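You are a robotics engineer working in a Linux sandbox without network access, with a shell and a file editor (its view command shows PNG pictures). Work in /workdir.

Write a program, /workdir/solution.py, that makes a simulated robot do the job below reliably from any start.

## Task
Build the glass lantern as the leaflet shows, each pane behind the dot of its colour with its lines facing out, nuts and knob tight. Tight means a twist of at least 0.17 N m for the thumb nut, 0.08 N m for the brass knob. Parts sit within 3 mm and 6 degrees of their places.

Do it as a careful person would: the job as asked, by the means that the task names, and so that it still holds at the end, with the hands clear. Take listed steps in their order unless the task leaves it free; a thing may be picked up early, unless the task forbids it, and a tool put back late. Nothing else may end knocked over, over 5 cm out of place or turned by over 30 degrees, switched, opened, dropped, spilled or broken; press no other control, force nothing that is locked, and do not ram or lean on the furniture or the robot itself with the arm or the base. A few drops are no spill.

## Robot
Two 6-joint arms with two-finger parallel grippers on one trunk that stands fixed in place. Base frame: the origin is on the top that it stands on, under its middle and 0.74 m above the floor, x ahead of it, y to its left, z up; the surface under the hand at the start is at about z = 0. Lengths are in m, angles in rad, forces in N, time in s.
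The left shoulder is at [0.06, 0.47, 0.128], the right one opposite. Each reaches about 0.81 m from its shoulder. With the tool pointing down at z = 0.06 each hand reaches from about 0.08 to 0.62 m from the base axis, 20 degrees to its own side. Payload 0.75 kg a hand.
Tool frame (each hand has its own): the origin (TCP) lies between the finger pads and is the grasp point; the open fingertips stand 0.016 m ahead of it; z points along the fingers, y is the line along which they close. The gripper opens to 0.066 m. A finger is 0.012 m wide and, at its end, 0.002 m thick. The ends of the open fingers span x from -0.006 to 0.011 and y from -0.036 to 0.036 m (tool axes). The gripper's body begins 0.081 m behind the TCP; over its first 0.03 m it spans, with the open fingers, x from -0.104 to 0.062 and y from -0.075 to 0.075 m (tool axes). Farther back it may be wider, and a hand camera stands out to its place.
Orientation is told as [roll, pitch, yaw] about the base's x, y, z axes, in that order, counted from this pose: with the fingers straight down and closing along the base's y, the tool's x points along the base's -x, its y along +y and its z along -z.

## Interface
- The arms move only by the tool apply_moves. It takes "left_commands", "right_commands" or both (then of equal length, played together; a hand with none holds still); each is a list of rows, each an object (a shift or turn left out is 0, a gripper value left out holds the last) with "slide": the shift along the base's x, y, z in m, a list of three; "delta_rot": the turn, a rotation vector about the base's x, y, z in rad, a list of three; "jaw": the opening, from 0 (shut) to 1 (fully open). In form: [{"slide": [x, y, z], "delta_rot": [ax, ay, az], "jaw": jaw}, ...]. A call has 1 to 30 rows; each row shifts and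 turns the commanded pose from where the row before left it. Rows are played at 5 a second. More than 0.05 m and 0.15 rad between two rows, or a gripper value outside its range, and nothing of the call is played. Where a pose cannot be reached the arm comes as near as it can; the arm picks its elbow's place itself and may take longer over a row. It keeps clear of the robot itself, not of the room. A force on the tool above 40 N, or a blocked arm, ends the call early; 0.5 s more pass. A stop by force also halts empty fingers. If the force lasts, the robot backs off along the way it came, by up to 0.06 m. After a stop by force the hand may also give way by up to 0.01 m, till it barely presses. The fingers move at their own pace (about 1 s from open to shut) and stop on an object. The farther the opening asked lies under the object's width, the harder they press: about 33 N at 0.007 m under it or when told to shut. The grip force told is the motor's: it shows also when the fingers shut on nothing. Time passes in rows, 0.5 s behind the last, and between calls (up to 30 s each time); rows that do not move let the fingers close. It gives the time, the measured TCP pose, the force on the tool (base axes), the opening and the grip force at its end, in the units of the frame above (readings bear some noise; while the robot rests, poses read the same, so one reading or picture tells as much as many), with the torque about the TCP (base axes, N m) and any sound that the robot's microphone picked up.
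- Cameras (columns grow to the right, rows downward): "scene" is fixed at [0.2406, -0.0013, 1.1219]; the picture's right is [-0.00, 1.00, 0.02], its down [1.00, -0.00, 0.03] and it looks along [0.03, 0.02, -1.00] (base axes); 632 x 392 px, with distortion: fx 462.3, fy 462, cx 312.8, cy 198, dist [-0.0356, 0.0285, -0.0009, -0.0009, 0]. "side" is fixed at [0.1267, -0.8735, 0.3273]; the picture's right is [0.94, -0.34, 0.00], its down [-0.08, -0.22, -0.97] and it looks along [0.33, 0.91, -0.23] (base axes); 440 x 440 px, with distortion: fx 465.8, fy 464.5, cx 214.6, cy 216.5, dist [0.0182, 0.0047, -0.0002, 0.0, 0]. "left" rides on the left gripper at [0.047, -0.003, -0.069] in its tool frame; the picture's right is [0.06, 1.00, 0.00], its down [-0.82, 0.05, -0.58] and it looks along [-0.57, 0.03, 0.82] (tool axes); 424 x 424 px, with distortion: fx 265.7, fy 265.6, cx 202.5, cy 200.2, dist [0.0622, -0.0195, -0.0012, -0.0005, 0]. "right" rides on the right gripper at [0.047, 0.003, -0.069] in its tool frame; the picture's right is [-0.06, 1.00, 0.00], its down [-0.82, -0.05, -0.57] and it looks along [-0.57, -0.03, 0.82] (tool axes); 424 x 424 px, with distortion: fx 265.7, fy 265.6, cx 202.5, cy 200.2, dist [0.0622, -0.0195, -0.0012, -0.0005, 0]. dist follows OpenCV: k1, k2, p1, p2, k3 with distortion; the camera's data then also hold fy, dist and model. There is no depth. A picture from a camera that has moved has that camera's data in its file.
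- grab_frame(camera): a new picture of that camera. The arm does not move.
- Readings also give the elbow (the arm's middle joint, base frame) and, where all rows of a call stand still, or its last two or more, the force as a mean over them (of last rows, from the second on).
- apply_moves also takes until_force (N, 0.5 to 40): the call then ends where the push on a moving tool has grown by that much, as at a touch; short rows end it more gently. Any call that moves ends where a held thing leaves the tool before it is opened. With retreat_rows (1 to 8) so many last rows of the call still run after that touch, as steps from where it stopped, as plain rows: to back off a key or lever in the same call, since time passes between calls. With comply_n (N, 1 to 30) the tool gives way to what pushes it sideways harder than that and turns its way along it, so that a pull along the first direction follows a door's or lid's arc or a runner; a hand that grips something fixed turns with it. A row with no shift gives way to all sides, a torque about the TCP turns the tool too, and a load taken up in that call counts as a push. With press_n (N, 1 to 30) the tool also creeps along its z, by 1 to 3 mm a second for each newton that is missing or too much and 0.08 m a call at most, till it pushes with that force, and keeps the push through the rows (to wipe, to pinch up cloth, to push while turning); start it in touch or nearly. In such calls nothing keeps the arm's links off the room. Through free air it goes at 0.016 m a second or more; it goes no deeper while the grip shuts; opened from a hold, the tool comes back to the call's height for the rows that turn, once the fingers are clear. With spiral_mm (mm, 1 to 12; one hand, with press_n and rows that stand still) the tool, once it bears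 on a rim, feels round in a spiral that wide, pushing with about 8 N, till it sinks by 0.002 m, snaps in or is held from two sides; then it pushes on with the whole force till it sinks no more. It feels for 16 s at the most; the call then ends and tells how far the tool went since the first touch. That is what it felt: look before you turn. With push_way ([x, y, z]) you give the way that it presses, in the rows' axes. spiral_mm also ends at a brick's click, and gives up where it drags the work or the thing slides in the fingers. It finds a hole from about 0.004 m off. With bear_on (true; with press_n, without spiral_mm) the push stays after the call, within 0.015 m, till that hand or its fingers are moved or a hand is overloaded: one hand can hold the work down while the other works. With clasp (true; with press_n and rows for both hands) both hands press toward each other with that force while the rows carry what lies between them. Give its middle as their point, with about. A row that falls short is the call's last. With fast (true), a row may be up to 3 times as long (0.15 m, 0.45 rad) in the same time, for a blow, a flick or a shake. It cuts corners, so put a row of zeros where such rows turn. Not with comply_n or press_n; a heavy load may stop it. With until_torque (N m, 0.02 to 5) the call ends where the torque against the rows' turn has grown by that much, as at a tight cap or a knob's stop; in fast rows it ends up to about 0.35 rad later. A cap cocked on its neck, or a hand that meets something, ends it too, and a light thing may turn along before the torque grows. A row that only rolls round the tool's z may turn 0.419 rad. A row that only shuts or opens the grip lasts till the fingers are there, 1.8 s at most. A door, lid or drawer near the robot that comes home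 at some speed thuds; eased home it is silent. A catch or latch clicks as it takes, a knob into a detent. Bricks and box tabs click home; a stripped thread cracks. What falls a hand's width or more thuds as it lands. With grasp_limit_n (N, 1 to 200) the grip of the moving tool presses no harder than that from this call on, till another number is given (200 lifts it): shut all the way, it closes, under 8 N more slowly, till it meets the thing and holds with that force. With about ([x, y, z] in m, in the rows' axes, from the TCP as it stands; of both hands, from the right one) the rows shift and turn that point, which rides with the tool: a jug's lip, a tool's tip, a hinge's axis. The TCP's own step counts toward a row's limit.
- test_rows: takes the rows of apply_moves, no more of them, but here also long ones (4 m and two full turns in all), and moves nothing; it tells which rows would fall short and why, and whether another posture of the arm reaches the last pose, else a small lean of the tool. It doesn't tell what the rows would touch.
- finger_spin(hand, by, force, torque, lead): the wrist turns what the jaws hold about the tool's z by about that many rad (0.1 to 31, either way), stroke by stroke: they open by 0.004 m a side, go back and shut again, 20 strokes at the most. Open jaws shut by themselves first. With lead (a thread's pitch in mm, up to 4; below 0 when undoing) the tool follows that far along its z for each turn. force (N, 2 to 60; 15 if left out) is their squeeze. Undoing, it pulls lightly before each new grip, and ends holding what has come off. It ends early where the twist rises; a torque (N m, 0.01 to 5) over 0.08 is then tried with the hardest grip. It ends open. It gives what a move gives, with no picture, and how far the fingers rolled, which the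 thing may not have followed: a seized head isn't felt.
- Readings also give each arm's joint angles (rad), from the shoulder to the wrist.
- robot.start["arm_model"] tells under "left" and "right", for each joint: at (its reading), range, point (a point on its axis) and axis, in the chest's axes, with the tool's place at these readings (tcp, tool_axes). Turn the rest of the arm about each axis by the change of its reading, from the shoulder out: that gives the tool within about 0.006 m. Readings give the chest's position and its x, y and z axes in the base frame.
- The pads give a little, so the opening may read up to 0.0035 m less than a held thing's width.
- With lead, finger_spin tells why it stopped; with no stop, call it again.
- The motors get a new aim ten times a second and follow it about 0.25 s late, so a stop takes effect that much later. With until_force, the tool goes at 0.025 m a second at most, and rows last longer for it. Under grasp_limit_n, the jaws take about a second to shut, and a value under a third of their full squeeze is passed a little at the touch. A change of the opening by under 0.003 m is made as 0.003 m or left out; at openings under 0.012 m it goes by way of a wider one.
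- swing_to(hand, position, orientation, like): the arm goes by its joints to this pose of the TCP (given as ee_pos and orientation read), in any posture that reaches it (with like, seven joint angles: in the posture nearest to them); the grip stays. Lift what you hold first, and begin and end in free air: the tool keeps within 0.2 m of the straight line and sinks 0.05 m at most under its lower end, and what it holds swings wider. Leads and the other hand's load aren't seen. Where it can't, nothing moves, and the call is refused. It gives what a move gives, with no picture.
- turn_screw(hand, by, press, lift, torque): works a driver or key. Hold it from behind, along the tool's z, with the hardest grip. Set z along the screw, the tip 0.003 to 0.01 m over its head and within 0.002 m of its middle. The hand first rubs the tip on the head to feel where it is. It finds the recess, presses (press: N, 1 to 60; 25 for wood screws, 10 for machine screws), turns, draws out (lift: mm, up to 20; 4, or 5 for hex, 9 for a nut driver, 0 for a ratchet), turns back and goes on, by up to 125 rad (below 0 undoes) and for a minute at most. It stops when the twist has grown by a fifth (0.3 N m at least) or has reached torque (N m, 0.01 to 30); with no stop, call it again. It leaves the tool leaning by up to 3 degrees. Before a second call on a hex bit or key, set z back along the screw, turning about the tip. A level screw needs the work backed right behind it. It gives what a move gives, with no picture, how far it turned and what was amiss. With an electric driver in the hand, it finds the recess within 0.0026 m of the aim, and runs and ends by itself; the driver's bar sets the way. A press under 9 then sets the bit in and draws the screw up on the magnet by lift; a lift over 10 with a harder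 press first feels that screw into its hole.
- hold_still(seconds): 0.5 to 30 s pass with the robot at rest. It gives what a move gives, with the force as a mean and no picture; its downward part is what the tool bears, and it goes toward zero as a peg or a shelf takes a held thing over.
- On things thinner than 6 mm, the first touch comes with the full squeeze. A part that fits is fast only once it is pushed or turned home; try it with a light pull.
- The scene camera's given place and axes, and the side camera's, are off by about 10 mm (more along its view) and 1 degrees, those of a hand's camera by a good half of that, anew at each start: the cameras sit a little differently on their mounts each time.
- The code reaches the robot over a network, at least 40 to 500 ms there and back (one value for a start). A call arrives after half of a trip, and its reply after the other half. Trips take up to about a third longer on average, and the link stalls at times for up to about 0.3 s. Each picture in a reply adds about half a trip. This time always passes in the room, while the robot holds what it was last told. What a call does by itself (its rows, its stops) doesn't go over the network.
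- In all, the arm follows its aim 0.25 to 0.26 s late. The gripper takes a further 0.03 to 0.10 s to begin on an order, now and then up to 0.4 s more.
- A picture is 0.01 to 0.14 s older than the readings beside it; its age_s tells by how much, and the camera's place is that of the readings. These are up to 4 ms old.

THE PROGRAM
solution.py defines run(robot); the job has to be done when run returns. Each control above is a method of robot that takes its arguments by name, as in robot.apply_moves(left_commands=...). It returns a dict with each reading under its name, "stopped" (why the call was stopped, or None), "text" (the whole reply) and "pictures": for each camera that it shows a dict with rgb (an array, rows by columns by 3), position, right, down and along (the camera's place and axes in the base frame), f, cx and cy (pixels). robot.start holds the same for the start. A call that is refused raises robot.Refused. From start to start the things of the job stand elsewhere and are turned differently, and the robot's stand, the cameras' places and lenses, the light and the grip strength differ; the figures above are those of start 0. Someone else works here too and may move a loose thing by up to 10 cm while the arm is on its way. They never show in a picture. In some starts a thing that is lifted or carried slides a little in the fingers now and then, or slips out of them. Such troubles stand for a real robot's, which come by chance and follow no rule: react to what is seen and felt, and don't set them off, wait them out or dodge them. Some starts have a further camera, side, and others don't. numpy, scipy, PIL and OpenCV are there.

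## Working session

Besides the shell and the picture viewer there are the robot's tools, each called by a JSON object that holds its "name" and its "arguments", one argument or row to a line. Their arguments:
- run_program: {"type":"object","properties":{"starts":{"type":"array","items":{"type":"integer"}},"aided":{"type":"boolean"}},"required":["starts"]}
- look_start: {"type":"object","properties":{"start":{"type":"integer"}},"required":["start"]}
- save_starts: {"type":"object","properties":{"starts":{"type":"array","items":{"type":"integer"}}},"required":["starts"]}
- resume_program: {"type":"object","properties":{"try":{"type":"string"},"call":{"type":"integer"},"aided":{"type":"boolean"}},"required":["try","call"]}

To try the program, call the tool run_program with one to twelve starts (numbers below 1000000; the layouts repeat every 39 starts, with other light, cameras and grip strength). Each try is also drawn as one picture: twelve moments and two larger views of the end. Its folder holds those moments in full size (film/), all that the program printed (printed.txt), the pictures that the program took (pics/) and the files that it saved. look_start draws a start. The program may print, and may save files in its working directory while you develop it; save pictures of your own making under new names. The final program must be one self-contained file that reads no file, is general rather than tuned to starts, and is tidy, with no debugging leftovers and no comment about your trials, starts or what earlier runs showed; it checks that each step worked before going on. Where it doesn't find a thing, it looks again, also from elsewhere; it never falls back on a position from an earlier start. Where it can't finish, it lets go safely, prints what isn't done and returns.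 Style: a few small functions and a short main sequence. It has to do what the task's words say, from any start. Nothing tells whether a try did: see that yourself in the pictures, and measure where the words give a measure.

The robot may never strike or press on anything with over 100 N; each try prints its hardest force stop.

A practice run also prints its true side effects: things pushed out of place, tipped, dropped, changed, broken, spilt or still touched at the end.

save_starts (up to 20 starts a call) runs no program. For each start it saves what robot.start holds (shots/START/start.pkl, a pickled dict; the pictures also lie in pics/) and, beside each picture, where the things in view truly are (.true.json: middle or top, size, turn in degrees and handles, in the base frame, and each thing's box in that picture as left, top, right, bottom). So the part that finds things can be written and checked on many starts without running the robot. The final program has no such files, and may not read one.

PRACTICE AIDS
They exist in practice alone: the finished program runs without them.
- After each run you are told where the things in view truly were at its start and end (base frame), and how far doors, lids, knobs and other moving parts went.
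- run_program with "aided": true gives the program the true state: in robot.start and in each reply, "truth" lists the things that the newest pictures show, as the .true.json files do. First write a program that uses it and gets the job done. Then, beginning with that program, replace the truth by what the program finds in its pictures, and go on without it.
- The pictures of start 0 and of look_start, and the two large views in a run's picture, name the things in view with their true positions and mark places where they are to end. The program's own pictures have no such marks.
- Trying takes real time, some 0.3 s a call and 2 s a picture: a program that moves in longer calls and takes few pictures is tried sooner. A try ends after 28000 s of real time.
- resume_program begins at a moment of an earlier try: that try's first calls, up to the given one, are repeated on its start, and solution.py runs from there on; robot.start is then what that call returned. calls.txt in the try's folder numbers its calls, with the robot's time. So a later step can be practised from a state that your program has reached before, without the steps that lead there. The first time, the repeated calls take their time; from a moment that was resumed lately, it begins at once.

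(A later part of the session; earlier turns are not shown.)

```bash
cd /workdir; cat src/f_bench.py src/h_handle.py
```

```text
# ---------------------------------------------------------------- the bench

CELL = 0.002
CELLS = np.dstack(np.meshgrid(np.arange(-0.03, 0.82, CELL), np.arange(-0.64, 0.64, CELL), [0.0], indexing="ij"))
LOW_THINGS = Solid([(x, y, z) for x in (-0.1, 0.9) for y in (-0.9, 0.9) for z in (0, 0.05)])


class Bench:
    """The arms, and all that is known to stand on the table."""

    def __init__(self, robot):
        self.arms = [Arm(robot, "left"), Arm(robot, "right")]
        self.base = Part("base", pose())
        self.parts, self.places, self.dots, self.letdowns = [], [], [], []
        self.stands = [lathe([(0.046, 0), (0.046, 0.05)]), lathe([(0.022, 0), (0.022, 0.6)])]
        self.stands += [lathe([(0.1, 0), (0.1, 0.07), (0.08, 0.1)], arm.shoulder * [1, 1, 0]) for arm in self.arms]
        self.walls = []
        self.clutter = np.ones(CELLS.shape[:2])
        self.surveys = 0
        self.builder, self.watcher = self.arms[0], None
        self.due, self.workpiece = None, None
        self.mismatch = pose()

    @property
    def fixtures(self):
        return self.stands + self.walls

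    def obstacles(self, *without):
        return self.fixtures + solids_of(part for part in self.parts if part not in without)

    def other(self, arm):
        return self.arms[arm is self.arms[0]]

    def nearer_arm(self, T):
        return min(self.arms, key=lambda arm: arm.span(T[:3, 3]))

    def loose(self, kind):
        return [part for part in self.parts if part.kind == kind and not part.seated]

    def seated(self, kind):
        return [part for part in self.parts if part.kind == kind and part.seated]

    @property
    def built(self):
        return [part for part in self.parts if part.seated]

    def from_clutter(self, points):
        """How far points on the table are from the holders and from things that are no part of the job."""
        cells = np.moveaxis((points - CELLS[0, 0])[..., :2] / CELL, -1, 0)
        return ndimage.map_coordinates(self.clutter, cells, order=1, mode="nearest")

    def room(self, points, *without):
        """How far points on the table are from anything at all."""
        distances = [solid.distance(points + Z * 0.007) for solid in self.obstacles(*without)]
        return np.min(distances + [self.from_clutter(points)], axis=0)

    def shift_lantern(self, change):
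        for part in self.built:
            part.pose = change @ part.pose


def load_of(arm, T, opening):
    """The hand and what it holds, at a pose, with room for that to slide down in the fingers."""
    held = [solid.at(lifted(T @ arm.grip, -slide)) for solid in arm.held.shape.solids for slide in (0, 0.012)] if arm.held else []
    return hand(T, opening) + held


def park_pose(arm):
    return pose(arm.shoulder * [1, 1.17, 0] + [0.19, 0, 0.28], tool_axes(0.0))


def route(bench, arm, goal):
    """Corners of a way to the goal that rises, crosses over everything and comes down."""
    other, start, ways = bench.other(arm), arm.tcp, []
    obstacles = bench.obstacles(arm.held) + [LOW_THINGS] + hand(other.tcp, other.opening)
    homeward = (park_pose(arm) - (start + goal) / 2)[:3, 3] * [1, 1, 0]
    for detour, height in itertools.product((0 * X, homeward / 4, homeward / 2, 0.1 * X), (0.1, 0.15, 0.19, 0.23, 0.27, 0.31)):
        corners = [arm.within_reach(lifted(T, max(0, height - T[2, 3]))) for T in (start, goal)]
        if detour.any():
            line = arm.line(*corners)
            corners.insert(1, arm.within_reach(pose(detour) @ line[len(line) // 2]))
        path = [T for pair in zip(corners, corners[1:]) for T in arm.line(*pair)]
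        room = 0.03
        for T in path:
            room = gap(load_of(arm, T, OPEN), obstacles, room) if arm.reaches(T) else -1
            if room < 0:
                break
        ways.append((room, corners))
        if room > 0.022:
            break
    room, corners = max(ways, key=lambda way: round(way[0] / 0.003))
    if room < 0:
        raise Trouble("no free way for the %s arm" % arm.side)
    return corners + [goal] * int(corners[-1][2, 3] > goal[2, 3] + 0.001)


def park(bench, arm):
    if apart(arm.tcp, park_pose(arm)) > 0.05:
        arm.go(*route(bench, arm, park_pose(arm)), opening=None if arm.held else OPEN)


def travel(bench, arm, goal, **options):
    bench.watcher = None
    park(bench, bench.other(arm))
    arm.go(*route(bench, arm, goal), **options)


def first_free(bench, arm, poses, others=()):
    """The first of some poses that the open hand can take with room to spare."""
    obstacles = bench.obstacles() + [LOW_THINGS] + list(others)
    for T in poses:
        if arm.reaches(T) and (arm.wrist(T) + arm.shoulder)[0] > 0.03 and gap(hand(T, OPEN), obstacles) > 0.025:
            return T
    raise Trouble("the %s hand has no room to look from" % arm.side)


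# ---------------------------------------------------------------- taking and setting down

# The openings on and clear of a part, the height of the hold on it and its depth beyond the TCP, the grip force,
# the number of equal turns on its seat (0 for a round part) and the play at the mouth of its guide.
Handling = collections.namedtuple("Handling", "width clear height depth force turns play")
HANDLING = {
    "cup": Handling(0.05, 0.056, 0.028, 0.013, 20, 0, 0.001),
    "candle": Handling(0.04, 0.052, 0.042, 0.006, 20, 0, 0.001),
    "post": Handling(0.024, 0.038, 0.092, 0, 26, 1, 0.0008),
    "pane": Handling(0.006, 0.018, 0.091, 0, 26, 1, 0.0005),
    "ring": Handling(0.058, 0.066, 0.014, 0, 33, 6, 0.0008),
    "nut": Handling(0.025, 0.039, 0.008, 0.0125, 33, 0, 0.0008),
    "cap": Handling(0.052, 0.066, 0.027, 0.005, 26, 0, 0.0008),
    "knob": Handling(0.025, 0.039, 0.017, 0.007, 33, 0, 0.0008),
}
AS_IT_LIES = {"nut": Handling(0.012, 0.026, 0.006, 0.011, 33, 0, 0), "knob": Handling(0.025, 0.039, 0.017, 0.011, 33, 0, 0)}
Plan = collections.namedtuple("Plan", "cost arm part hold seat")
NO_PLAN = Plan(np.inf, None, None, None, None)


def hold_of(kind, azimuth, lean=0.0, depth=None):
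    """The tool's pose in the frame of a part that it grips across the middle."""
    handling = HANDLING[kind]
    return pose(handling.height * Z, tool_axes(azimuth, tipping(azimuth, lean))) @ pose(-(depth or handling.depth) * Z)


def holds(part, straight):
    """The holds by which a part can be taken, each with how awkward it is."""
    kind, handling = part.kind, part.handling
    if part.stays_lying:
        pads, sides = (Z, (np.pi / 2, -np.pi / 2)) if kind == "nut" else (Y, (0, np.pi))
        return [(abs(lean) / 2, pose(handling.height * Z, rot(lean * pads) @ rot(np.pi / 2 * Y)) @ upright(-handling.depth * Z, side))
                for lean in np.arange(-3, 4) * 0.25 for side in sides]
    if part.lying:
        return [(less, hold_of(kind, azimuth, np.cos(azimuth) * (SLANTS[kind] + most - less), 0.011))
                for azimuth, most in ((0, 0.85), (np.pi, 0.72)) for less in (0, 0.15, 0.3)]
    if kind == "ring":
        middle, clearance = (RING_RADIUS + RING_BORE) / 2, max(0, 0.0035 - part.pose[2, 3])
        return [(0, pose(middle * heading(k * SIXTH) + clearance * Z) @ hold_of(kind, k * SIXTH + side * np.pi / 2))
                for k in range(6) for side in (1, -1)]
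    azimuths, drops = ((0, np.pi), (0.006, 0, 0.012)) if kind == "pane" else (np.arange(24) * np.pi / 12, (0,))
    leans, dread = (0,) if straight else np.arange(-4, 5) * 0.12, 1 if handling.turns else 2
    return [(dread * abs(lean) + 2 * max(0, lean - 0.24) + 30 * abs(drop - drops[0]), lifted(hold_of(kind, azimuth, lean), -drop))
            for azimuth, lean, drop in itertools.product(azimuths, leans, drops)]


def turns_on(seat, part, count):
    """A part's pose on a seat in so many turns. One that lay on its side is left so, or slanting, to fall on its foot."""
    slant = TOPPLED[part.kind][0] if part.stays_lying else SLANTS[part.kind] if part.lying else 0
    rest = pose(part.radius * np.sin(slant) * Z, rot(Y * slant))
    return [seat @ upright(0 * Z, k * 2 * np.pi / count) @ rest for k in range(count)]


def strain(arm, T, rise, slack=0.02):
    """How hard it is for an arm to bring its tool down to a pose from above, where it may fall short by the slack."""
    top = lifted(T, rise)
    excess = norm(arm.wrist(top)) - WRIST_REACH
    if excess > slack or not arm.reaches(T) or not arm.reaches(arm.within_reach(top)):
        return np.inf
    twist, bend = np.abs(arm.readings_for(T)[[3, 5]]), arm.readings_for(top)[4]
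    if bend > JOINT_HIGH[4]:
        return np.inf
    stretch = 20 * max(0, excess + 0.012) + 100 * max(0, excess - 0.03)
    return stretch + 0.02 * twist.sum() + 2 * max(0, twist[1] - 2.6) + 2 * max(0, bend - 1.95)


def crowding(bench, arm, part, T, opening):
    """How near the hand comes to other things at a pose, and on its way down to it."""
    column = [hand(arm.within_reach(lifted(T, height)), opening) for height in (0, 0.05, 0.1, 0.15)]
    room = gap(sum(column, []), bench.obstacles(part), 0.015)
    points = np.vstack([solid.points for solid in column[0]])
    clutter = bench.from_clutter(points[points[:, 2] < 0.025]).min() if points[:, 2].min() < 0.012 else 1
    return np.inf if room < 0.001 else 40 * (0.015 - room + max(0, 0.015 - clutter))


def effort_of_taking(bench, arm, part, T):
    """How hard it will be to take a part once it lies at a pose."""
    return min(awkward + strain(arm, T @ hold, 0.03) + crowding(bench, arm, part, T @ hold, 0.047)
               for awkward, hold in holds(Part(part.kind, T), False))


def remembered(function):
    """Keeps the results of a function of an arm and a pose."""
    known = {}

    def wrapper(arm, T):
        key = arm, (T.round(4) + 0.0).tobytes()
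        return known[key] if key in known else known.setdefault(key, function(arm, T))
    return wrapper


def plan(bench, part, seat, rise, straight=False):
    """The easiest way for one arm to take a part and to set it on a seat, in any of its equal turns."""
    handling, options, best = part.handling, [], NO_PLAN
    seats = turns_on(seat, part, handling.turns or 24)
    strain_there = remembered(lambda arm, T: strain(arm, T, rise, 0.002 if straight else 0.042))
    crowding_here = remembered(lambda arm, T: crowding(bench, arm, part, T, min(OPEN, handling.width + 0.022)))
    crowding_there = remembered(lambda arm, T: crowding(bench, arm, part, T, handling.clear))
    effort_after = remembered(lambda arm, T: effort_of_taking(bench, arm, part, T) if part.stays_lying else 0)
    for arm, (awkward, hold) in itertools.product(bench.arms, holds(part, straight)):
        cost = awkward + strain(arm, part.pose @ hold, 0.03)
        if cost < np.inf:
            options += [Plan(cost + strain_there(arm, seat @ hold), arm, part, hold, seat) for seat in seats]
    for way in sorted(options, key=lambda option: option.cost):
        if way.cost >= best.cost:
            break
        cost = way.cost + crowding_here(way.arm, part.pose @ way.hold) + crowding_there(way.arm, way.seat @ way.hold)
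        cost += effort_after(way.arm, way.seat)
        if cost < best.cost:
            best = way._replace(cost=cost)
    return best


def refit(bench, views, part, freedom, frame=None, reach=(0, 0, 0), starts=()):
    """The pose that fits the views best, of those near the part's own and within reach of the starts."""
    others = solids_of(other for other in bench.parts if other is not part)
    best = fit(views, part, part.pose, freedom, frame, (5, 3, 2, 2), others)[:2]
    if best[1] < 0.8:
        for T in [T for start in starts for T in scan(views, part.shape, start, reach, others, 3)]:
            T, share, _ = fit(views, part, T, freedom, frame, (5, 3, 2, 2), others)
            if share > best[1] + 0.12:
                best = T, share - 0.1
    return best


def see_loose(bench, arm, part, reach=0.004, view=None):
    """Corrects the pose of a part at rest; gives the share of its outline that was found."""
    reach = [reach, reach, 0 if part.lying else min(reach, 0.006 + np.ptp(LOOKS[part.kind].levels))]
    part.pose, share = refit(bench, [view or snap(arm)], part, *at_rest(part, part.pose, 0.0005 if part.lying else 0.003, 0.1),
                             reach, [part.pose])
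    return share


def is_as_known(view, part):
    """Whether a post's grooves still lie as they were seen, and a pane still has its colour."""
    if part.kind == "post":
        return abs(groove_turn([(view, part.pose)])) < 0.3
    return part.kind != "pane" or pane_colours(Survey([view]), [part], COLOURS) == [part.colour]


def in_fingers(arm):
    """The held part as a body, which most easily swings about the line between the pads."""
    part = arm.held
    frame = pose(carry(arm.tcp, part.handling.depth * Z), part.pose[:3, :3] @ rot(Z * bearing(arm.grip[1, :3])))
    turn = {"post": 0.04, "ring": 0.04, "pane": 0.005}.get(part.kind, FIXED)
    return Body([part], frame, [0.0007, 0.0015, 0.0015, 0.025, 0.009, turn])


def see_held(bench, arm, views):
    """Corrects the pose of the part in the fingers, where it may have swung or slid down."""
    (part,), frame, freedom = in_fingers(arm)
    swings = [angle * frame[:3, 0] for angle in np.arange(-6, 7) * (0.12 if part.kind in BRASS and len(views) > 1 else 0.04)]
    swings += [angle * frame[:3, 1] for angle in (-0.05, 0.05) if part.kind == "ring"]
    slide = min(0.014, LOOKS[part.kind].top / 3)
    starts = [turned_about(lifted(part.pose, 0.006 - slide), frame[:3, 3], swing) for swing in swings]
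    part.pose, _ = refit(bench, views, part, freedom, frame, [0, 0, slide + 0.003], starts)
    arm.grip = inv(arm.tcp) @ part.pose


def is_holding(arm, part):
    return abs(arm.opening - part.handling.width + 0.0015) < 0.0035


def close_in(bench, arm, part, hold, heights, see, force):
    """Brings the open fingers round a part, seeing it anew at each of the heights, and shuts them."""
    for attempt, height in enumerate(heights + [0] * 7):
        arm.alight(arm.within_reach(lifted(part.pose @ hold, height)))
        if see(bench, arm, part) < 0.7 * LOOKS[part.kind].share:
            raise Trouble("the %s is no longer where it was seen" % part.kind)
        if norm((part.pose @ hold - arm.tcp)[:3, 3]) < 0.0016 + 0.0003 * attempt:
            break
    else:
        raise Trouble("the fingers do not get round the " + part.kind)
    arm.jaws(0, force)
    if not is_holding(arm, part):
        raise Trouble("the fingers missed the " + part.kind)
    arm.held, arm.grip = part, inv(arm.tcp) @ part.pose
    arm.grip[1, 3] = inv(hold)[1, 3]


def rise(arm, height):
    start = arm.tcp
    arm.go(*[arm.within_reach(lifted(start, share * height)) for share in (0.5, 1)], stride=0.012)


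def take(bench, way):
    """Grips a part and lifts it clear."""
    arm, part = way.arm, way.part
    opening = min(OPEN, part.handling.width + 0.022)
    travel(bench, arm, arm.within_reach(lifted(part.pose @ way.hold, 0.05)), opening=opening)
    view, expected = snap(arm), part.pose
    if see_loose(bench, arm, part, 0.015, view) < 0.75 * LOOKS[part.kind].share or not is_as_known(view, part):
        bench.letdowns.append(expected)
        raise Trouble("the %s is no longer as it was seen" % part.kind)
    close_in(bench, arm, part, way.hold, [0.022], see_loose, part.handling.force)
    part.refuges = refuges(bench, arm, part, part.pose)
    rise(arm, 0.06)


def carrying(arm, seat, height, entry):
    """The tool pose that has the held part over its seat, tipped about the mouth of its guide if out of reach."""
    return arm.within_reach(lifted(seat, height) @ inv(arm.grip), carry(seat, entry * Z))


def offset_of(part, seat):
    """Where a part's origin is in the frame of its seat, and how far it is turned."""
    local = inv(seat) @ part.pose
    turns = part.handling.turns
    return local[:3, 3], wrap(bearing(local[:3, 0]), 2 * np.pi / turns) if turns else 0.0


def sink(arm, depth, stride=0.002):
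    """Lowers the tool from where it is, with no sideways correction."""
    start = arm.tcp
    steps = np.linspace(0, depth, 2 + int(abs(depth) / stride))[1:]
    arm.follow([lifted(start, -step) for step in steps], learn=0)


def let_go(arm):
    part, arm.held = arm.held, None
    arm.jaws(part.handling.clear)


def feel_down(arm, seat):
    """Lowers the held part in steps for as long as it follows; tells whether it got down to the seat's level."""
    heights = [np.inf, (arm.held.pose - seat)[2, 3]]
    while -0.004 < heights[-1] < heights[-2] - 0.004:
        sink(arm, 0.008)
        heights.append((arm.held.pose - seat)[2, 3])
    arm.relax()
    return heights[-1] < 0.006


def set_down(bench, arm, seat):
    """Stands the held part on the table, or in its holder, whose slot it feels for."""
    part = arm.held
    travel(bench, arm, carrying(arm, seat, 0.05, 0))
    for aside in (0, 1, -1, 2, -2, 0, 3, -3, 4, -4):
        see_held(bench, arm, [snap(arm)])
        arm.go(*[carrying(arm, seat @ pose(0.001 * aside * Y), height, 0) for height in (0.036, 0.026)], stride=0.005)
        if feel_down(arm, seat) or aside and part.kind != "pane":
            break
    else:
        raise Trouble("the %s does not come down" % part.kind)
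    let_go(arm)
    rise(arm, 0.045)
    part.lying, part.handling = part.stays_lying, HANDLING[part.kind]
    part.pose = seat if part.lying else upright(part.pose[:3, 3], bearing(part.pose[:3, 0]))
    if see_loose(bench, arm, part, 0.012) < LOOKS[part.kind].share:
        raise Trouble("the %s did not stay where it was set down" % part.kind)


def free_spots(bench, part, cost_of):
    """Some places on the table with room for a part, apart from each other and the best first."""
    spots, chosen = CELLS[70:320:8, 90:-90:8].reshape(-1, 3), []
    room = bench.room(spots, part) - part.radius
    headroom = np.min([solid.distance(spots + 0.11 * Z) for solid in bench.obstacles(part)], axis=0)
    cost = cost_of(spots) + 10 * (0.05 - room).clip(0) + 3 * (0.12 - headroom).clip(0) + 0.3 * norm(spots - part.pose[:3, 3], axis=1)
    for index in np.argsort(cost):
        if room[index] > 0.015 and all(norm(spots[index] - spot) > 0.035 for spot in chosen):
            chosen.append(spots[index])
    return [pose(spot) for spot in chosen[:16]]


def stretch_of(arm):
    """A cost for places on the table, which grows where the arm must stretch."""
    return lambda spots: 10 * (arm.span(spots) - 0.5).clip(0)


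def refuges(bench, arm, part, home):
    """The places where a part in hand may be left, each given once: where it stood, if no peg is there, then free ones."""
    if part.kind in ("pane", "ring") or home[2, 3] < 0.006 and not part.lying:
        yield home
    if part.kind != "pane":
        yield from free_spots(bench, part, stretch_of(arm))


def put_away(bench, arm):
    """Stands the held part where the hand has room for it."""
    part = arm.held

    def cost_of(seat):
        T = seat @ inv(arm.grip)
        return strain(arm, T, 0.05) + crowding(bench, arm, part, T, part.handling.clear)

    for spot in part.refuges:
        seat = min(turns_on(spot, part, 1 if part.kind == "pane" else 12), key=cost_of)
        if cost_of(seat) < (3 if part.kind == "pane" else 0.8):
            return set_down(bench, arm, seat)
    raise Trouble("there is no place to put the %s down" % part.kind)


def plan_shift(bench, part, cost_of, onward=lambda spot: 0):
    """The way to a free place on the table, weighing what the place costs and what the way on from there would."""
    best = NO_PLAN._replace(part=part)
    for rank, spot in enumerate(free_spots(bench, part, cost_of)):
        way = plan(bench, part, spot, 0.03)
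        if way.cost < best.cost:
            best = min(best, way._replace(cost=way.cost + 0.05 * rank + onward(spot)), key=lambda way: way.cost)
        if best.cost < 0.8 + 0.2 * rank:
            break
    return best


def shift_part(bench, way):
    if not way.arm:
        raise Trouble("there is no way to move the %s" % way.part.kind)
    take(bench, way)
    set_down(bench, way.arm, way.seat)


def stand_up(bench, part):
    """Stands a lying part on its foot. One that lies awkwardly for that is first carried off as it lies."""
    cost_of = stretch_of(bench.nearer_arm(part.pose))
    way = plan_shift(bench, part, cost_of)
    part.handling = AS_IT_LIES[part.kind]
    away = plan_shift(bench, part, cost_of)
    if away.cost + 0.3 < way.cost:
        shift_part(bench, away)
        way = plan_shift(bench, part, cost_of)
    part.handling = HANDLING[part.kind]
    shift_part(bench, way)
```

```bash
cd /workdir; cat src/j_build.py
```

```text
# ---------------------------------------------------------------- building

Seat = collections.namedtuple("Seat", "name kind anchor local entry colour", defaults=[None])
LOOSE_FITS = ("cup", "candle", "cap")
LEVER = {"pane": 0.029, "ring": ROD_CIRCLE, "post": 0.015}
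PROBES = [[0 * X, 0 * X]] + [[0 * X] + [r * heading(a * np.pi / 2) for a in (1, 3, 0, 2, 0.5, 2.5, 1.5, 3.5)] for r in (1, 2)]


def seats_of(dots):
    """The leaflet's steps after the first: which part goes where, and how far above its seat its guide begins."""
    return ([Seat("cup", "cup", "base", pose(BASE_TOP * Z), 0.005), Seat("candle", "candle", "base", pose(0.0255 * Z), 0.0265)]
            + [Seat("post %d" % (k + 1), "post", "base", upright(RODS[k] + BASE_TOP * Z, (k + 3.5) * SIXTH), ROD_TOPS[k] - BASE_TOP)
               for k in range(6)]
            + [Seat(colour + " pane", "pane", "base", upright(PANE_CIRCLE * heading(k * SIXTH) + RAIL_TOP * Z, (k - 1.5) * SIXTH),
                    EAVES - RAIL_TOP, colour) for k, colour in enumerate(dots)]
            + [Seat("top ring", "ring", "base", pose(EAVES * Z), max(ROD_TOPS) - EAVES)]
            + [Seat("thumb nut %d" % (k // 2 + 1), "nut", "base", pose(RODS[k] + ROOF * Z), ROD_TOPS[k] - ROOF) for k in (1, 3, 5)]
            + [Seat("cap", "cap", "ring", pose(0.0032 * Z), 0.0048), Seat("knob", "knob", "cap", pose(0.0366 * Z), 0.008)])


def locate(bench, seat):
    return bench.seated(seat.anchor)[0].pose @ seat.local


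def read_lines(bench, pane):
    """Looks at both faces of a pane, and turns its pose so that its y axis leaves the lined one."""
    arm, marks = bench.nearer_arm(pane.pose), []
    for _ in range(2):
        pane.pose = pane.pose @ upright(0 * Z, np.pi)
        facing, target = bearing(-pane.pose[:3, 1]), carry(pane.pose, 0.085 * Z)
        poses = (viewpoint(arm, target, facing + skew, tipping(facing + skew, lean), distance)
                 for distance, lean, skew in itertools.product((0.2, 0.25), (0.4, 0.2), (0, 0.35, -0.35)))
        travel(bench, arm, first_free(bench, arm, poses), opening=OPEN)
        view = snap(arm)
        T, _ = refit(bench, [view], pane, [0.003] * 3 + [FIXED] * 3)
        marks.append(lines_on(view, T))
    if marks[0] > marks[1]:
        pane.pose = pane.pose @ upright(0 * Z, np.pi)


def fetch(bench, seat):
    """Takes the part for a seat, by way of a place on the table if no one arm can do it. Gives the part."""
    def best_way(parts):
        ways = [plan(bench, part, locate(bench, seat), seat.entry + 0.012, seat.kind in THREADS) for part in parts]
        return min(ways, key=lambda way: way.cost)

    parts = [part for part in bench.loose(seat.kind) if part.colour == seat.colour]
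    if not parts:
        raise Trouble("no %s was found" % seat.kind)
    if seat.kind == "pane":
        read_lines(bench, parts[0])
    for part in parts:
        if part.lying:
            stand_up(bench, part)
    way = best_way(parts)
    if not way.arm and not HANDLING[seat.kind].turns:
        owner = bench.nearer_arm(locate(bench, seat))
        part = min(parts, key=lambda part: owner.span(part.pose[:3, 3]))
        mover = bench.nearer_arm(part.pose)
        shift_part(bench, plan_shift(
            bench, part, lambda spots: 30 * (owner.span(spots) - 0.555).clip(0) + 5 * (mover.span(spots) - 0.555).clip(0),
            lambda spot: best_way([Part(part.kind, spot)]).cost))
        way = best_way([part])
    if not way.arm:
        raise Trouble("no arm can bring the %s to its place" % seat.kind)
    way.part.seat = seat._replace(local=seat.local @ inv(locate(bench, seat)) @ way.seat)
    bench.builder = way.arm
    take(bench, way)
    return way.part


def post_watcher(bench, arm, part):
    """Brings the other hand's camera to where it sees the mouth of a part's guide from the side."""
    watcher, seat, hold = bench.other(arm), locate(bench, part.seat), inv(part.pose) @ arm.tcp
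    mouth = carry(seat, part.seat.entry * Z)
    heights = np.linspace(-0.02, max(0.05, offset_of(part, seat)[0][2] + 0.01), 5)
    sweep = [solid for height, turn in itertools.product(heights, np.arange(10 if part.kind in THREADS else 1) * np.pi / 5)
             for solid in hand(arm.within_reach(seat @ upright(height * Z, turn) @ hold, mouth), 0.045)]
    across = arm.tcp[:3, 0 if part.kind in ("post", "pane", "ring") else 1]
    options = sorted(itertools.product(watcher.radial(mouth) + np.arange(-4, 5) * 0.25, (0.3, 0.45, 0.6),
                                       (0.2, 0.225, 0.25, 0.28), (0.35, 0.5, 0.65)),
                     key=lambda o: 0.7 * abs(heading(o[0]) @ across) + 0.1 * abs(o[0] - watcher.radial(mouth))
                     + 1.5 * o[1] + 8 * o[2] + abs(o[3] - 0.5) + 2 * sum(max(0, 0.7 - abs(wrap(o[0] - a))) for a in part.watched_from))
    poses = (viewpoint(watcher, mouth, azimuth, tipping(azimuth, np.pi / 2 - dip - ahead), distance, ahead)
             for azimuth, dip, distance, ahead in options)
    watcher.go(*route(bench, watcher, first_free(bench, watcher, poses, sweep)), opening=OPEN)
    bench.watcher, bench.mismatch = watcher, pose()
    part.watched_from = [bearing(-watcher.tcp[:3, 0])]


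def both_views(bench, arm, part):
    """Pictures by the hand that works on a part and by the one that watches it."""
    if not bench.watcher:
        post_watcher(bench, arm, part)
    own, side = snap(arm), snap(bench.watcher)
    side.pose = bench.mismatch @ side.pose
    side.blinds += fingers(inv(side.pose) @ arm.tcp, arm.opening)
    return [own, side]


def match(bench, views, body):
    """Fits the lantern, the watcher's camera and one part to both views at once.

    Gives the share of the part's outline that was found, or 1 where too little of it can show to doubt it."""
    (part,), before = body.things, views[1].pose
    marks, others = landmarks(bench, part)
    frame = upright(carry(locate(bench, part.seat), part.seat.entry * Z))
    bodies = [Body(bench.built, frame, LANTERN_FREEDOM), Body(views[1:], frame, [0.003] * 3 + [0.005] * 3), body]
    bodies += [Body([cap], cap.pose, [0.002] * 2 + [FIXED] * 4) for cap in marks if cap.kind == "cap"]
    hits, _ = adjust(views, [part] + marks, bodies, others=others)
    bench.mismatch = views[1].pose @ inv(before) @ bench.mismatch
    if share_of(np.concatenate(hits[1:])) < 0.35:
        raise Trouble("the lantern is no longer where it was seen")
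    return share_of(hits[0]) if len(hits[0]) > 35 else 1.0


def in_seat(part):
    """A part in its guide as a body."""
    play = 0.002 if part.kind in LOOSE_FITS else 0.0007
    return Body([part], part.pose, [play, play, 0.003, FIXED, FIXED, 0.05 if part.handling.turns else FIXED])


def see_offset(bench, arm, doubt=0.72):
    """Looks with both hands, and gives the held part's shift and turn from its seat."""
    part = arm.held
    views = both_views(bench, arm, part)
    if match(bench, views, in_fingers(arm)) < doubt:
        see_held(bench, arm, views)
        if match(bench, views, in_fingers(arm)) < 0.6 * LOOKS[part.kind].share:
            raise Trouble("the %s is not seen in the fingers" % part.seat.name)
    arm.grip = inv(arm.tcp) @ part.pose
    return offset_of(part, locate(bench, part.seat))


def over_seat(bench, arm, height, aside=np.zeros(3)):
    """The tool pose that has the held part at a height over its seat."""
    seat = arm.held.seat
    return carrying(arm, locate(bench, seat) @ pose(aside), height, seat.entry)


def hover(bench, arm):
    seat = arm.held.seat
    travel(bench, arm, over_seat(bench, arm, max(seat.entry + 0.03, max(ROD_TOPS) + 0.015 - locate(bench, seat)[2, 3])))
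    see_offset(bench, arm)


def line_up(bench, arm, probe):
    """Brings the held part just over the mouth of its guide, till the picture shows it there. Gives the gap."""
    seat, play = arm.held.seat, arm.held.handling.play
    aside = 1.4 * play * probe
    for attempt in range(12):
        arm.go(*[over_seat(bench, arm, seat.entry + height, aside) for height in (0.012, 0.004)], stride=0.004)
        shift, turn = see_offset(bench, arm)
        miss = norm((shift - aside)[:2] * ([0.6, 1] if seat.kind == "pane" else 1)) + 0.5 * abs(turn) * LEVER.get(seat.kind, 0)
        if miss < play * (1 + attempt / 8):
            break
    return shift[2] - seat.entry


def lower(bench, arm):
    """Lowers the held part for as long as it follows; tells whether it got to its seat."""
    def slide(start, end):
        levels = np.linspace(start, end, 4 + int(abs(end - start) / 0.005))
        arm.follow([over_seat(bench, arm, level) for level in levels], learn=0)

    seat, stalls = arm.held.seat, 0
    last = seat.entry
    while True:
        shift, _ = see_offset(bench, arm, 0.4)
        height, shallow = shift[2], seat.entry - shift[2] < min(0.015, max(0.005, seat.entry / 3))
        if norm(shift[:2]) > 0.0045:
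            rise(arm, seat.entry + 0.004 - height)
            return False
        if height < min(0.003 + 0.0003 * stalls, seat.entry / 2):
            return True
        if height > last - 0.002:
            if shallow:
                return False
            stalls += 1
        if stalls > 3:
            slide(height, seat.entry + 0.01)
            raise Trouble("the %s sticks" % seat.name)
        slide(height - 0.003, max(height - (0.02 if shallow or stalls else 1), -0.004 * (1 + min(stalls, 2))))
        last = height


def centre(bench, arm):
    """Sets a part that has play on its seat down again, till it stands in the middle."""
    for _ in range(3 * (arm.held.kind in LOOSE_FITS)):
        if norm(offset_of(arm.held, locate(bench, arm.held.seat))[0][:2]) > 0.0014:
            arm.alight(over_seat(bench, arm, -0.0005))
            see_offset(bench, arm, 0.4)


def insert(bench, arm):
    """Finds the mouth of the guide with the held part, and lowers the part to its seat."""
    for probes in PROBES:
        hover(bench, arm)
        for probe in probes:
            sink(arm, line_up(bench, arm, probe) + 0.009)
            if lower(bench, arm):
                return centre(bench, arm)
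    raise Trouble("the %s does not go in" % arm.held.seat.name)


def height_of(bench, part):
    return offset_of(part, locate(bench, part.seat))[0][2]


def see_seated(bench, arm, part):
    """Measures a part in its guide with both hands; gives the share of its outline that was found."""
    seat = locate(bench, part.seat)
    shift, turn = offset_of(part, seat)
    kept = [part.kind in LOOSE_FITS] * 2 + [part.kind in THREADS or 0.003 < shift[2] < 0.007]
    part.pose = seat @ upright(np.clip(shift * kept, [-0.003, -0.003, 0], [0.003, 0.003, 0.007]), turn * (part.kind == "post"))
    views = both_views(bench, arm, part)
    share = match(bench, views, in_seat(part))
    if part.kind == "post" and share < 0.8:
        on_rails = [locate(bench, part.seat) @ upright((RAIL_TOP - BASE_TOP) * Z, yaw) for yaw in np.arange(30) * np.pi / 15]
        part.pose, _ = refit(bench, views, part, in_seat(part).freedom, starts=on_rails)
        share = match(bench, views, in_seat(part))
    return share


def is_seated(bench, arm, part):
    """Whether a part is seen in its guide."""
    return see_seated(bench, arm, part) > max(0.43, 0.9 * LOOKS[part.kind].share)


def settle(bench, arm, part):
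    """Takes hold again of a part that is in its guide but off its seat, and works it into place."""
    grip, turn = arm.grip, offset_of(part, locate(bench, part.seat))[1] * (part.kind == "post")
    twist = np.clip(-turn, -0.7, 0.7)
    close_in(bench, arm, part, upright(0 * Z, -turn - twist / 2) @ inv(grip), [0.02], see_seated, part.handling.force)
    part.seated = False
    arm.go(turned_about(arm.tcp, part.pose[:3, 3], twist * Z), learn=0)
    if height_of(bench, part) > 0.002:
        sink(arm, height_of(bench, part) + 0.005)
    centre(bench, arm)
    let_go(arm)
    part.seated, arm.grip = True, grip


def leave(bench, arm, part):
    """Draws the open hand off a part and checks that the part sits on its seat; sets it right if it is a little off."""
    for play in (0.0016, 0.002, 0.0026):
        rise(arm, 0.045)
        part.seated = is_seated(bench, arm, part)
        shift, turn = offset_of(part, locate(bench, part.seat))
        if part.seated and norm(shift) < 0.003 and abs(turn) < 0.1 and (part.kind not in LOOSE_FITS or norm(shift[:2]) < play):
            part.pose = locate(bench, part.seat) @ pose(shift * [1, 1, 0] * (part.kind == "cap"))
            return
        if not part.seated or part.kind in THREADS:
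            break
        settle(bench, arm, part)
    raise Trouble("the %s is not in its place" % part.seat.name)


# ---------------------------------------------------------------- screwing

# The twists are the wrist's readings, so they allow for its friction; the push keeps the cap from turning with the knob.
Thread = collections.namedtuple("Thread", "enough plenty push")
THREADS = {"nut": Thread(0.3, 0.36, 0), "knob": Thread(0.17, 0.23, 11)}
PITCH, FLAT, ACROSS_FLATS = 0.001, np.pi / 4, 0.0233


def stroke_for(bench, arm, T):
    """The turn about the upright, by whole flats of a nut, that winds the wrist back from a pose, and the stroke from there."""
    angles = np.linspace(-2.78, 2.78, 38) - arm.readings_for(T)[5]
    free = [gap(hand(T @ upright(0 * Z, angle), 0.04), bench.fixtures) > 0.012 for angle in angles]
    runs = [[angle for angle, _ in run] for clear, run in itertools.groupby(zip(angles, free), lambda x: x[1]) if clear]
    longest = max(runs, key=len, default=[0])
    back = FLAT * np.floor(-longest[0] / FLAT)
    if longest[-1] + back < 0.3:
        raise Trouble("the hand has no room to turn")
    return back, longest[-1] + back


def turn_wrist(arm, aim, angle, **options):
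    """Turns the wrist alone, clockwise, on from the joints' commands in aim."""
    aims = np.tile(aim, (2 + int(abs(angle) / 0.14), 1))
    aims[:, 5] += np.linspace(0, angle, len(aims))
    arm.play(aims, **options)
    if not is_holding(arm, arm.held):
        raise Trouble("the %s has slipped from the fingers" % arm.held.kind)


def roll(arm, angle, push, **options):
    """Turns the wrist while the arm pushes down so many newtons."""
    turn_wrist(arm, arm.q + friction(arm.q)[0] + push * give(arm.q), angle, **options)


def tighten(arm, stroke, thread):
    """Turns the held part on in short steps, till the twist is there or the fingers slip; tells whether it is tight."""
    start, end, twist, peak = arm.tcp, arm.q[5] + stroke, 0, 0
    roll(arm, 0, thread.push)
    while arm.q[5] < end - 0.15:
        turn_wrist(arm, arm.aim, 0.1 if twist > 0.12 else 0.2, pause=2)
        if norm((arm.tcp - start)[:3, 3]) > 0.0065:
            break
        twist = arm.reply[arm.side + "_wrist_torque"][2]
        peak = max(peak, twist)
        if peak > thread.plenty or peak > max(thread.enough, twist + 0.05):
            break
    return peak > thread.enough


def check_square(arm):
    if arm.grip[2, 2] > -np.cos(0.17):
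        raise Trouble("the %s has tipped in the fingers" % arm.held.kind)


def start_thread(bench, arm):
    """Sets the held part on its thread and gives it a first turn; it has to be seen upright and well down the thread."""
    part = arm.held
    check_square(arm)
    back, stroke = stroke_for(bench, arm, over_seat(bench, arm, 0))
    part.seat = part.seat._replace(local=part.seat.local @ upright(0 * Z, back))
    hover(bench, arm)
    for probe in PROBES[0] + PROBES[1]:
        check_square(arm)
        sink(arm, line_up(bench, arm, probe) + 0.008)
        wound = arm.q[5]
        roll(arm, stroke, 6, until_torque=0.15)
        shift, _ = see_offset(bench, arm)
        if shift[2] < part.seat.entry - 0.0014 and norm(shift[:2]) < 0.003 and part.pose[2, 2] > np.cos(0.17):
            return arm.relax()
        roll(arm, wound - arm.q[5], 0)
    raise Trouble("the %s does not take its thread" % part.seat.name)


def regrip(bench, arm, part, height, on_corners):
    """Winds the open hand back and grips a part on its thread; gives the stroke that the wrist has from there."""
    seat = locate(bench, part.seat)
    azimuth = bearing(-(inv(seat) @ arm.tcp)[:3, 0]) + on_corners * FLAT / 2
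    back, stroke = stroke_for(bench, arm, seat @ hold_of(part.kind, azimuth))
    part.pose, hold = lifted(seat, max(0, height)), hold_of(part.kind, azimuth + back)
    if norm((part.pose @ hold - arm.tcp)[:3, 3]) > 0.02:
        travel(bench, arm, lifted(part.pose @ hold, 0.03), opening=0.045)
        see_seated(bench, arm, part)
    close_in(bench, arm, part, hold, [], see_seated, 33)
    return stroke


def fasten(bench, arm, part):
    """Turns a part down its thread, stroke by stroke, till it is tight."""
    thread, height, on_corners, tight = THREADS[part.kind], height_of(bench, part), False, False
    total = idle = 0
    while not tight:
        if total > 90 or idle > 25:
            raise Trouble("the %s does not get tight" % part.seat.name)
        stroke = regrip(bench, arm, part, height, on_corners)
        height, wound = (height + 2 * height_of(bench, part)) / 3, arm.q[5]
        if height < 0.0021:
            push = min(thread.push, 0.4 * arm.reply[arm.side + "_finger_force"]) * (1 + max(0, idle - 6) / 25)
            tight = tighten(arm, stroke, thread._replace(push=push))
        else:
            roll(arm, stroke, 4, until_torque=0.15)
        turned, on_corners = arm.q[5] - wound, arm.opening > ACROSS_FLATS
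        arm.relax()
        let_go(arm)
        total, idle = total + max(1, turned), idle + turned * (height < 0.0006)
        height -= PITCH * turned / (2 * np.pi)


# ---------------------------------------------------------------- the job

def install(bench, seat):
    """Brings a part to its seat and checks it there; takes up the work where an earlier attempt left it."""
    bench.due = seat.kind
    part = next((part for part in bench.seated(seat.kind) if part.seat.name == seat.name), None)
    bench.workpiece = part = part or bench.builder.held or fetch(bench, seat)
    if not part.seated:
        (start_thread if seat.kind in THREADS else insert)(bench, bench.builder)
        let_go(bench.builder)
        part.seated = True
    if seat.kind in THREADS:
        fasten(bench, bench.builder, part)
    leave(bench, bench.builder, part)
    bench.workpiece = None


def free_hands(bench):
    """Opens each hand, unless it carries a part, and raises it."""
    for arm in bench.arms:
        arm.relax()
        if arm.held and (arm.held.seated or not is_holding(arm, arm.held)):
            let_go(arm)
        elif not arm.held:
            arm.jaws(min(OPEN, arm.opening + 0.012))
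    for arm in bench.arms:
        if arm.tcp[2, 3] < 0.22 and arm is not bench.watcher:
            rise(arm, 0.23 - arm.tcp[2, 3])


def stayed(bench, arm, part):
    """Whether a part that has left the fingers at its guide is seen in it, on a second look."""
    if apart(part.pose, locate(bench, part.seat)) > 0.01:
        return False
    travel(bench, arm, arm.within_reach(lifted(locate(bench, part.seat), 0.045) @ inv(arm.grip)), opening=part.handling.clear)
    part.seated = is_seated(bench, arm, part)
    if not part.seated:
        bench.parts.remove(part)
    return part.seated


def recover(bench, attempt):
    """Sorts things out after a mishap. Every other time, or if the part is lost, looks over the whole table anew."""
    free_hands(bench)
    part, held = bench.workpiece, bench.builder.held
    bench.workpiece = part if held else None
    if part and (held or stayed(bench, bench.builder, part)) and attempt % 2:
        return
    for arm in bench.arms:
        if arm.held:
            put_away(bench, arm)
    bench.workpiece = None
    if bench.dots:
        take_stock(bench)
    if part and part.seated:
        stayed(bench, bench.builder, part)


def persist(bench, step, *arguments):
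    """Tries a step, and tries again after a mishap."""
    for attempt in range(8):
        try:
            if attempt:
                recover(bench, attempt)
            return step(bench, *arguments)
        except Trouble as trouble:
            print("Trouble:", trouble)
    raise Trouble("too many mishaps")


def withdraw(bench):
    """Stands whatever is still in hand on the table, and parks both arms."""
    free_hands(bench)
    for arm in bench.arms:
        if arm.held:
            put_away(bench, arm)
        park(bench, arm)


def run(robot):
    bench, undone = Bench(robot), ["everything"]
    try:
        persist(bench, place_base)
        undone = [seat.name for seat in seats_of(bench.dots)]
        for seat in seats_of(bench.dots):
            persist(bench, install, seat)
            undone.remove(seat.name)
    except Trouble:
        print("Not done:", ", ".join(undone))
    try:
        persist(bench, withdraw)
    except Trouble:
        print("Not done: the hands are not parked")
```

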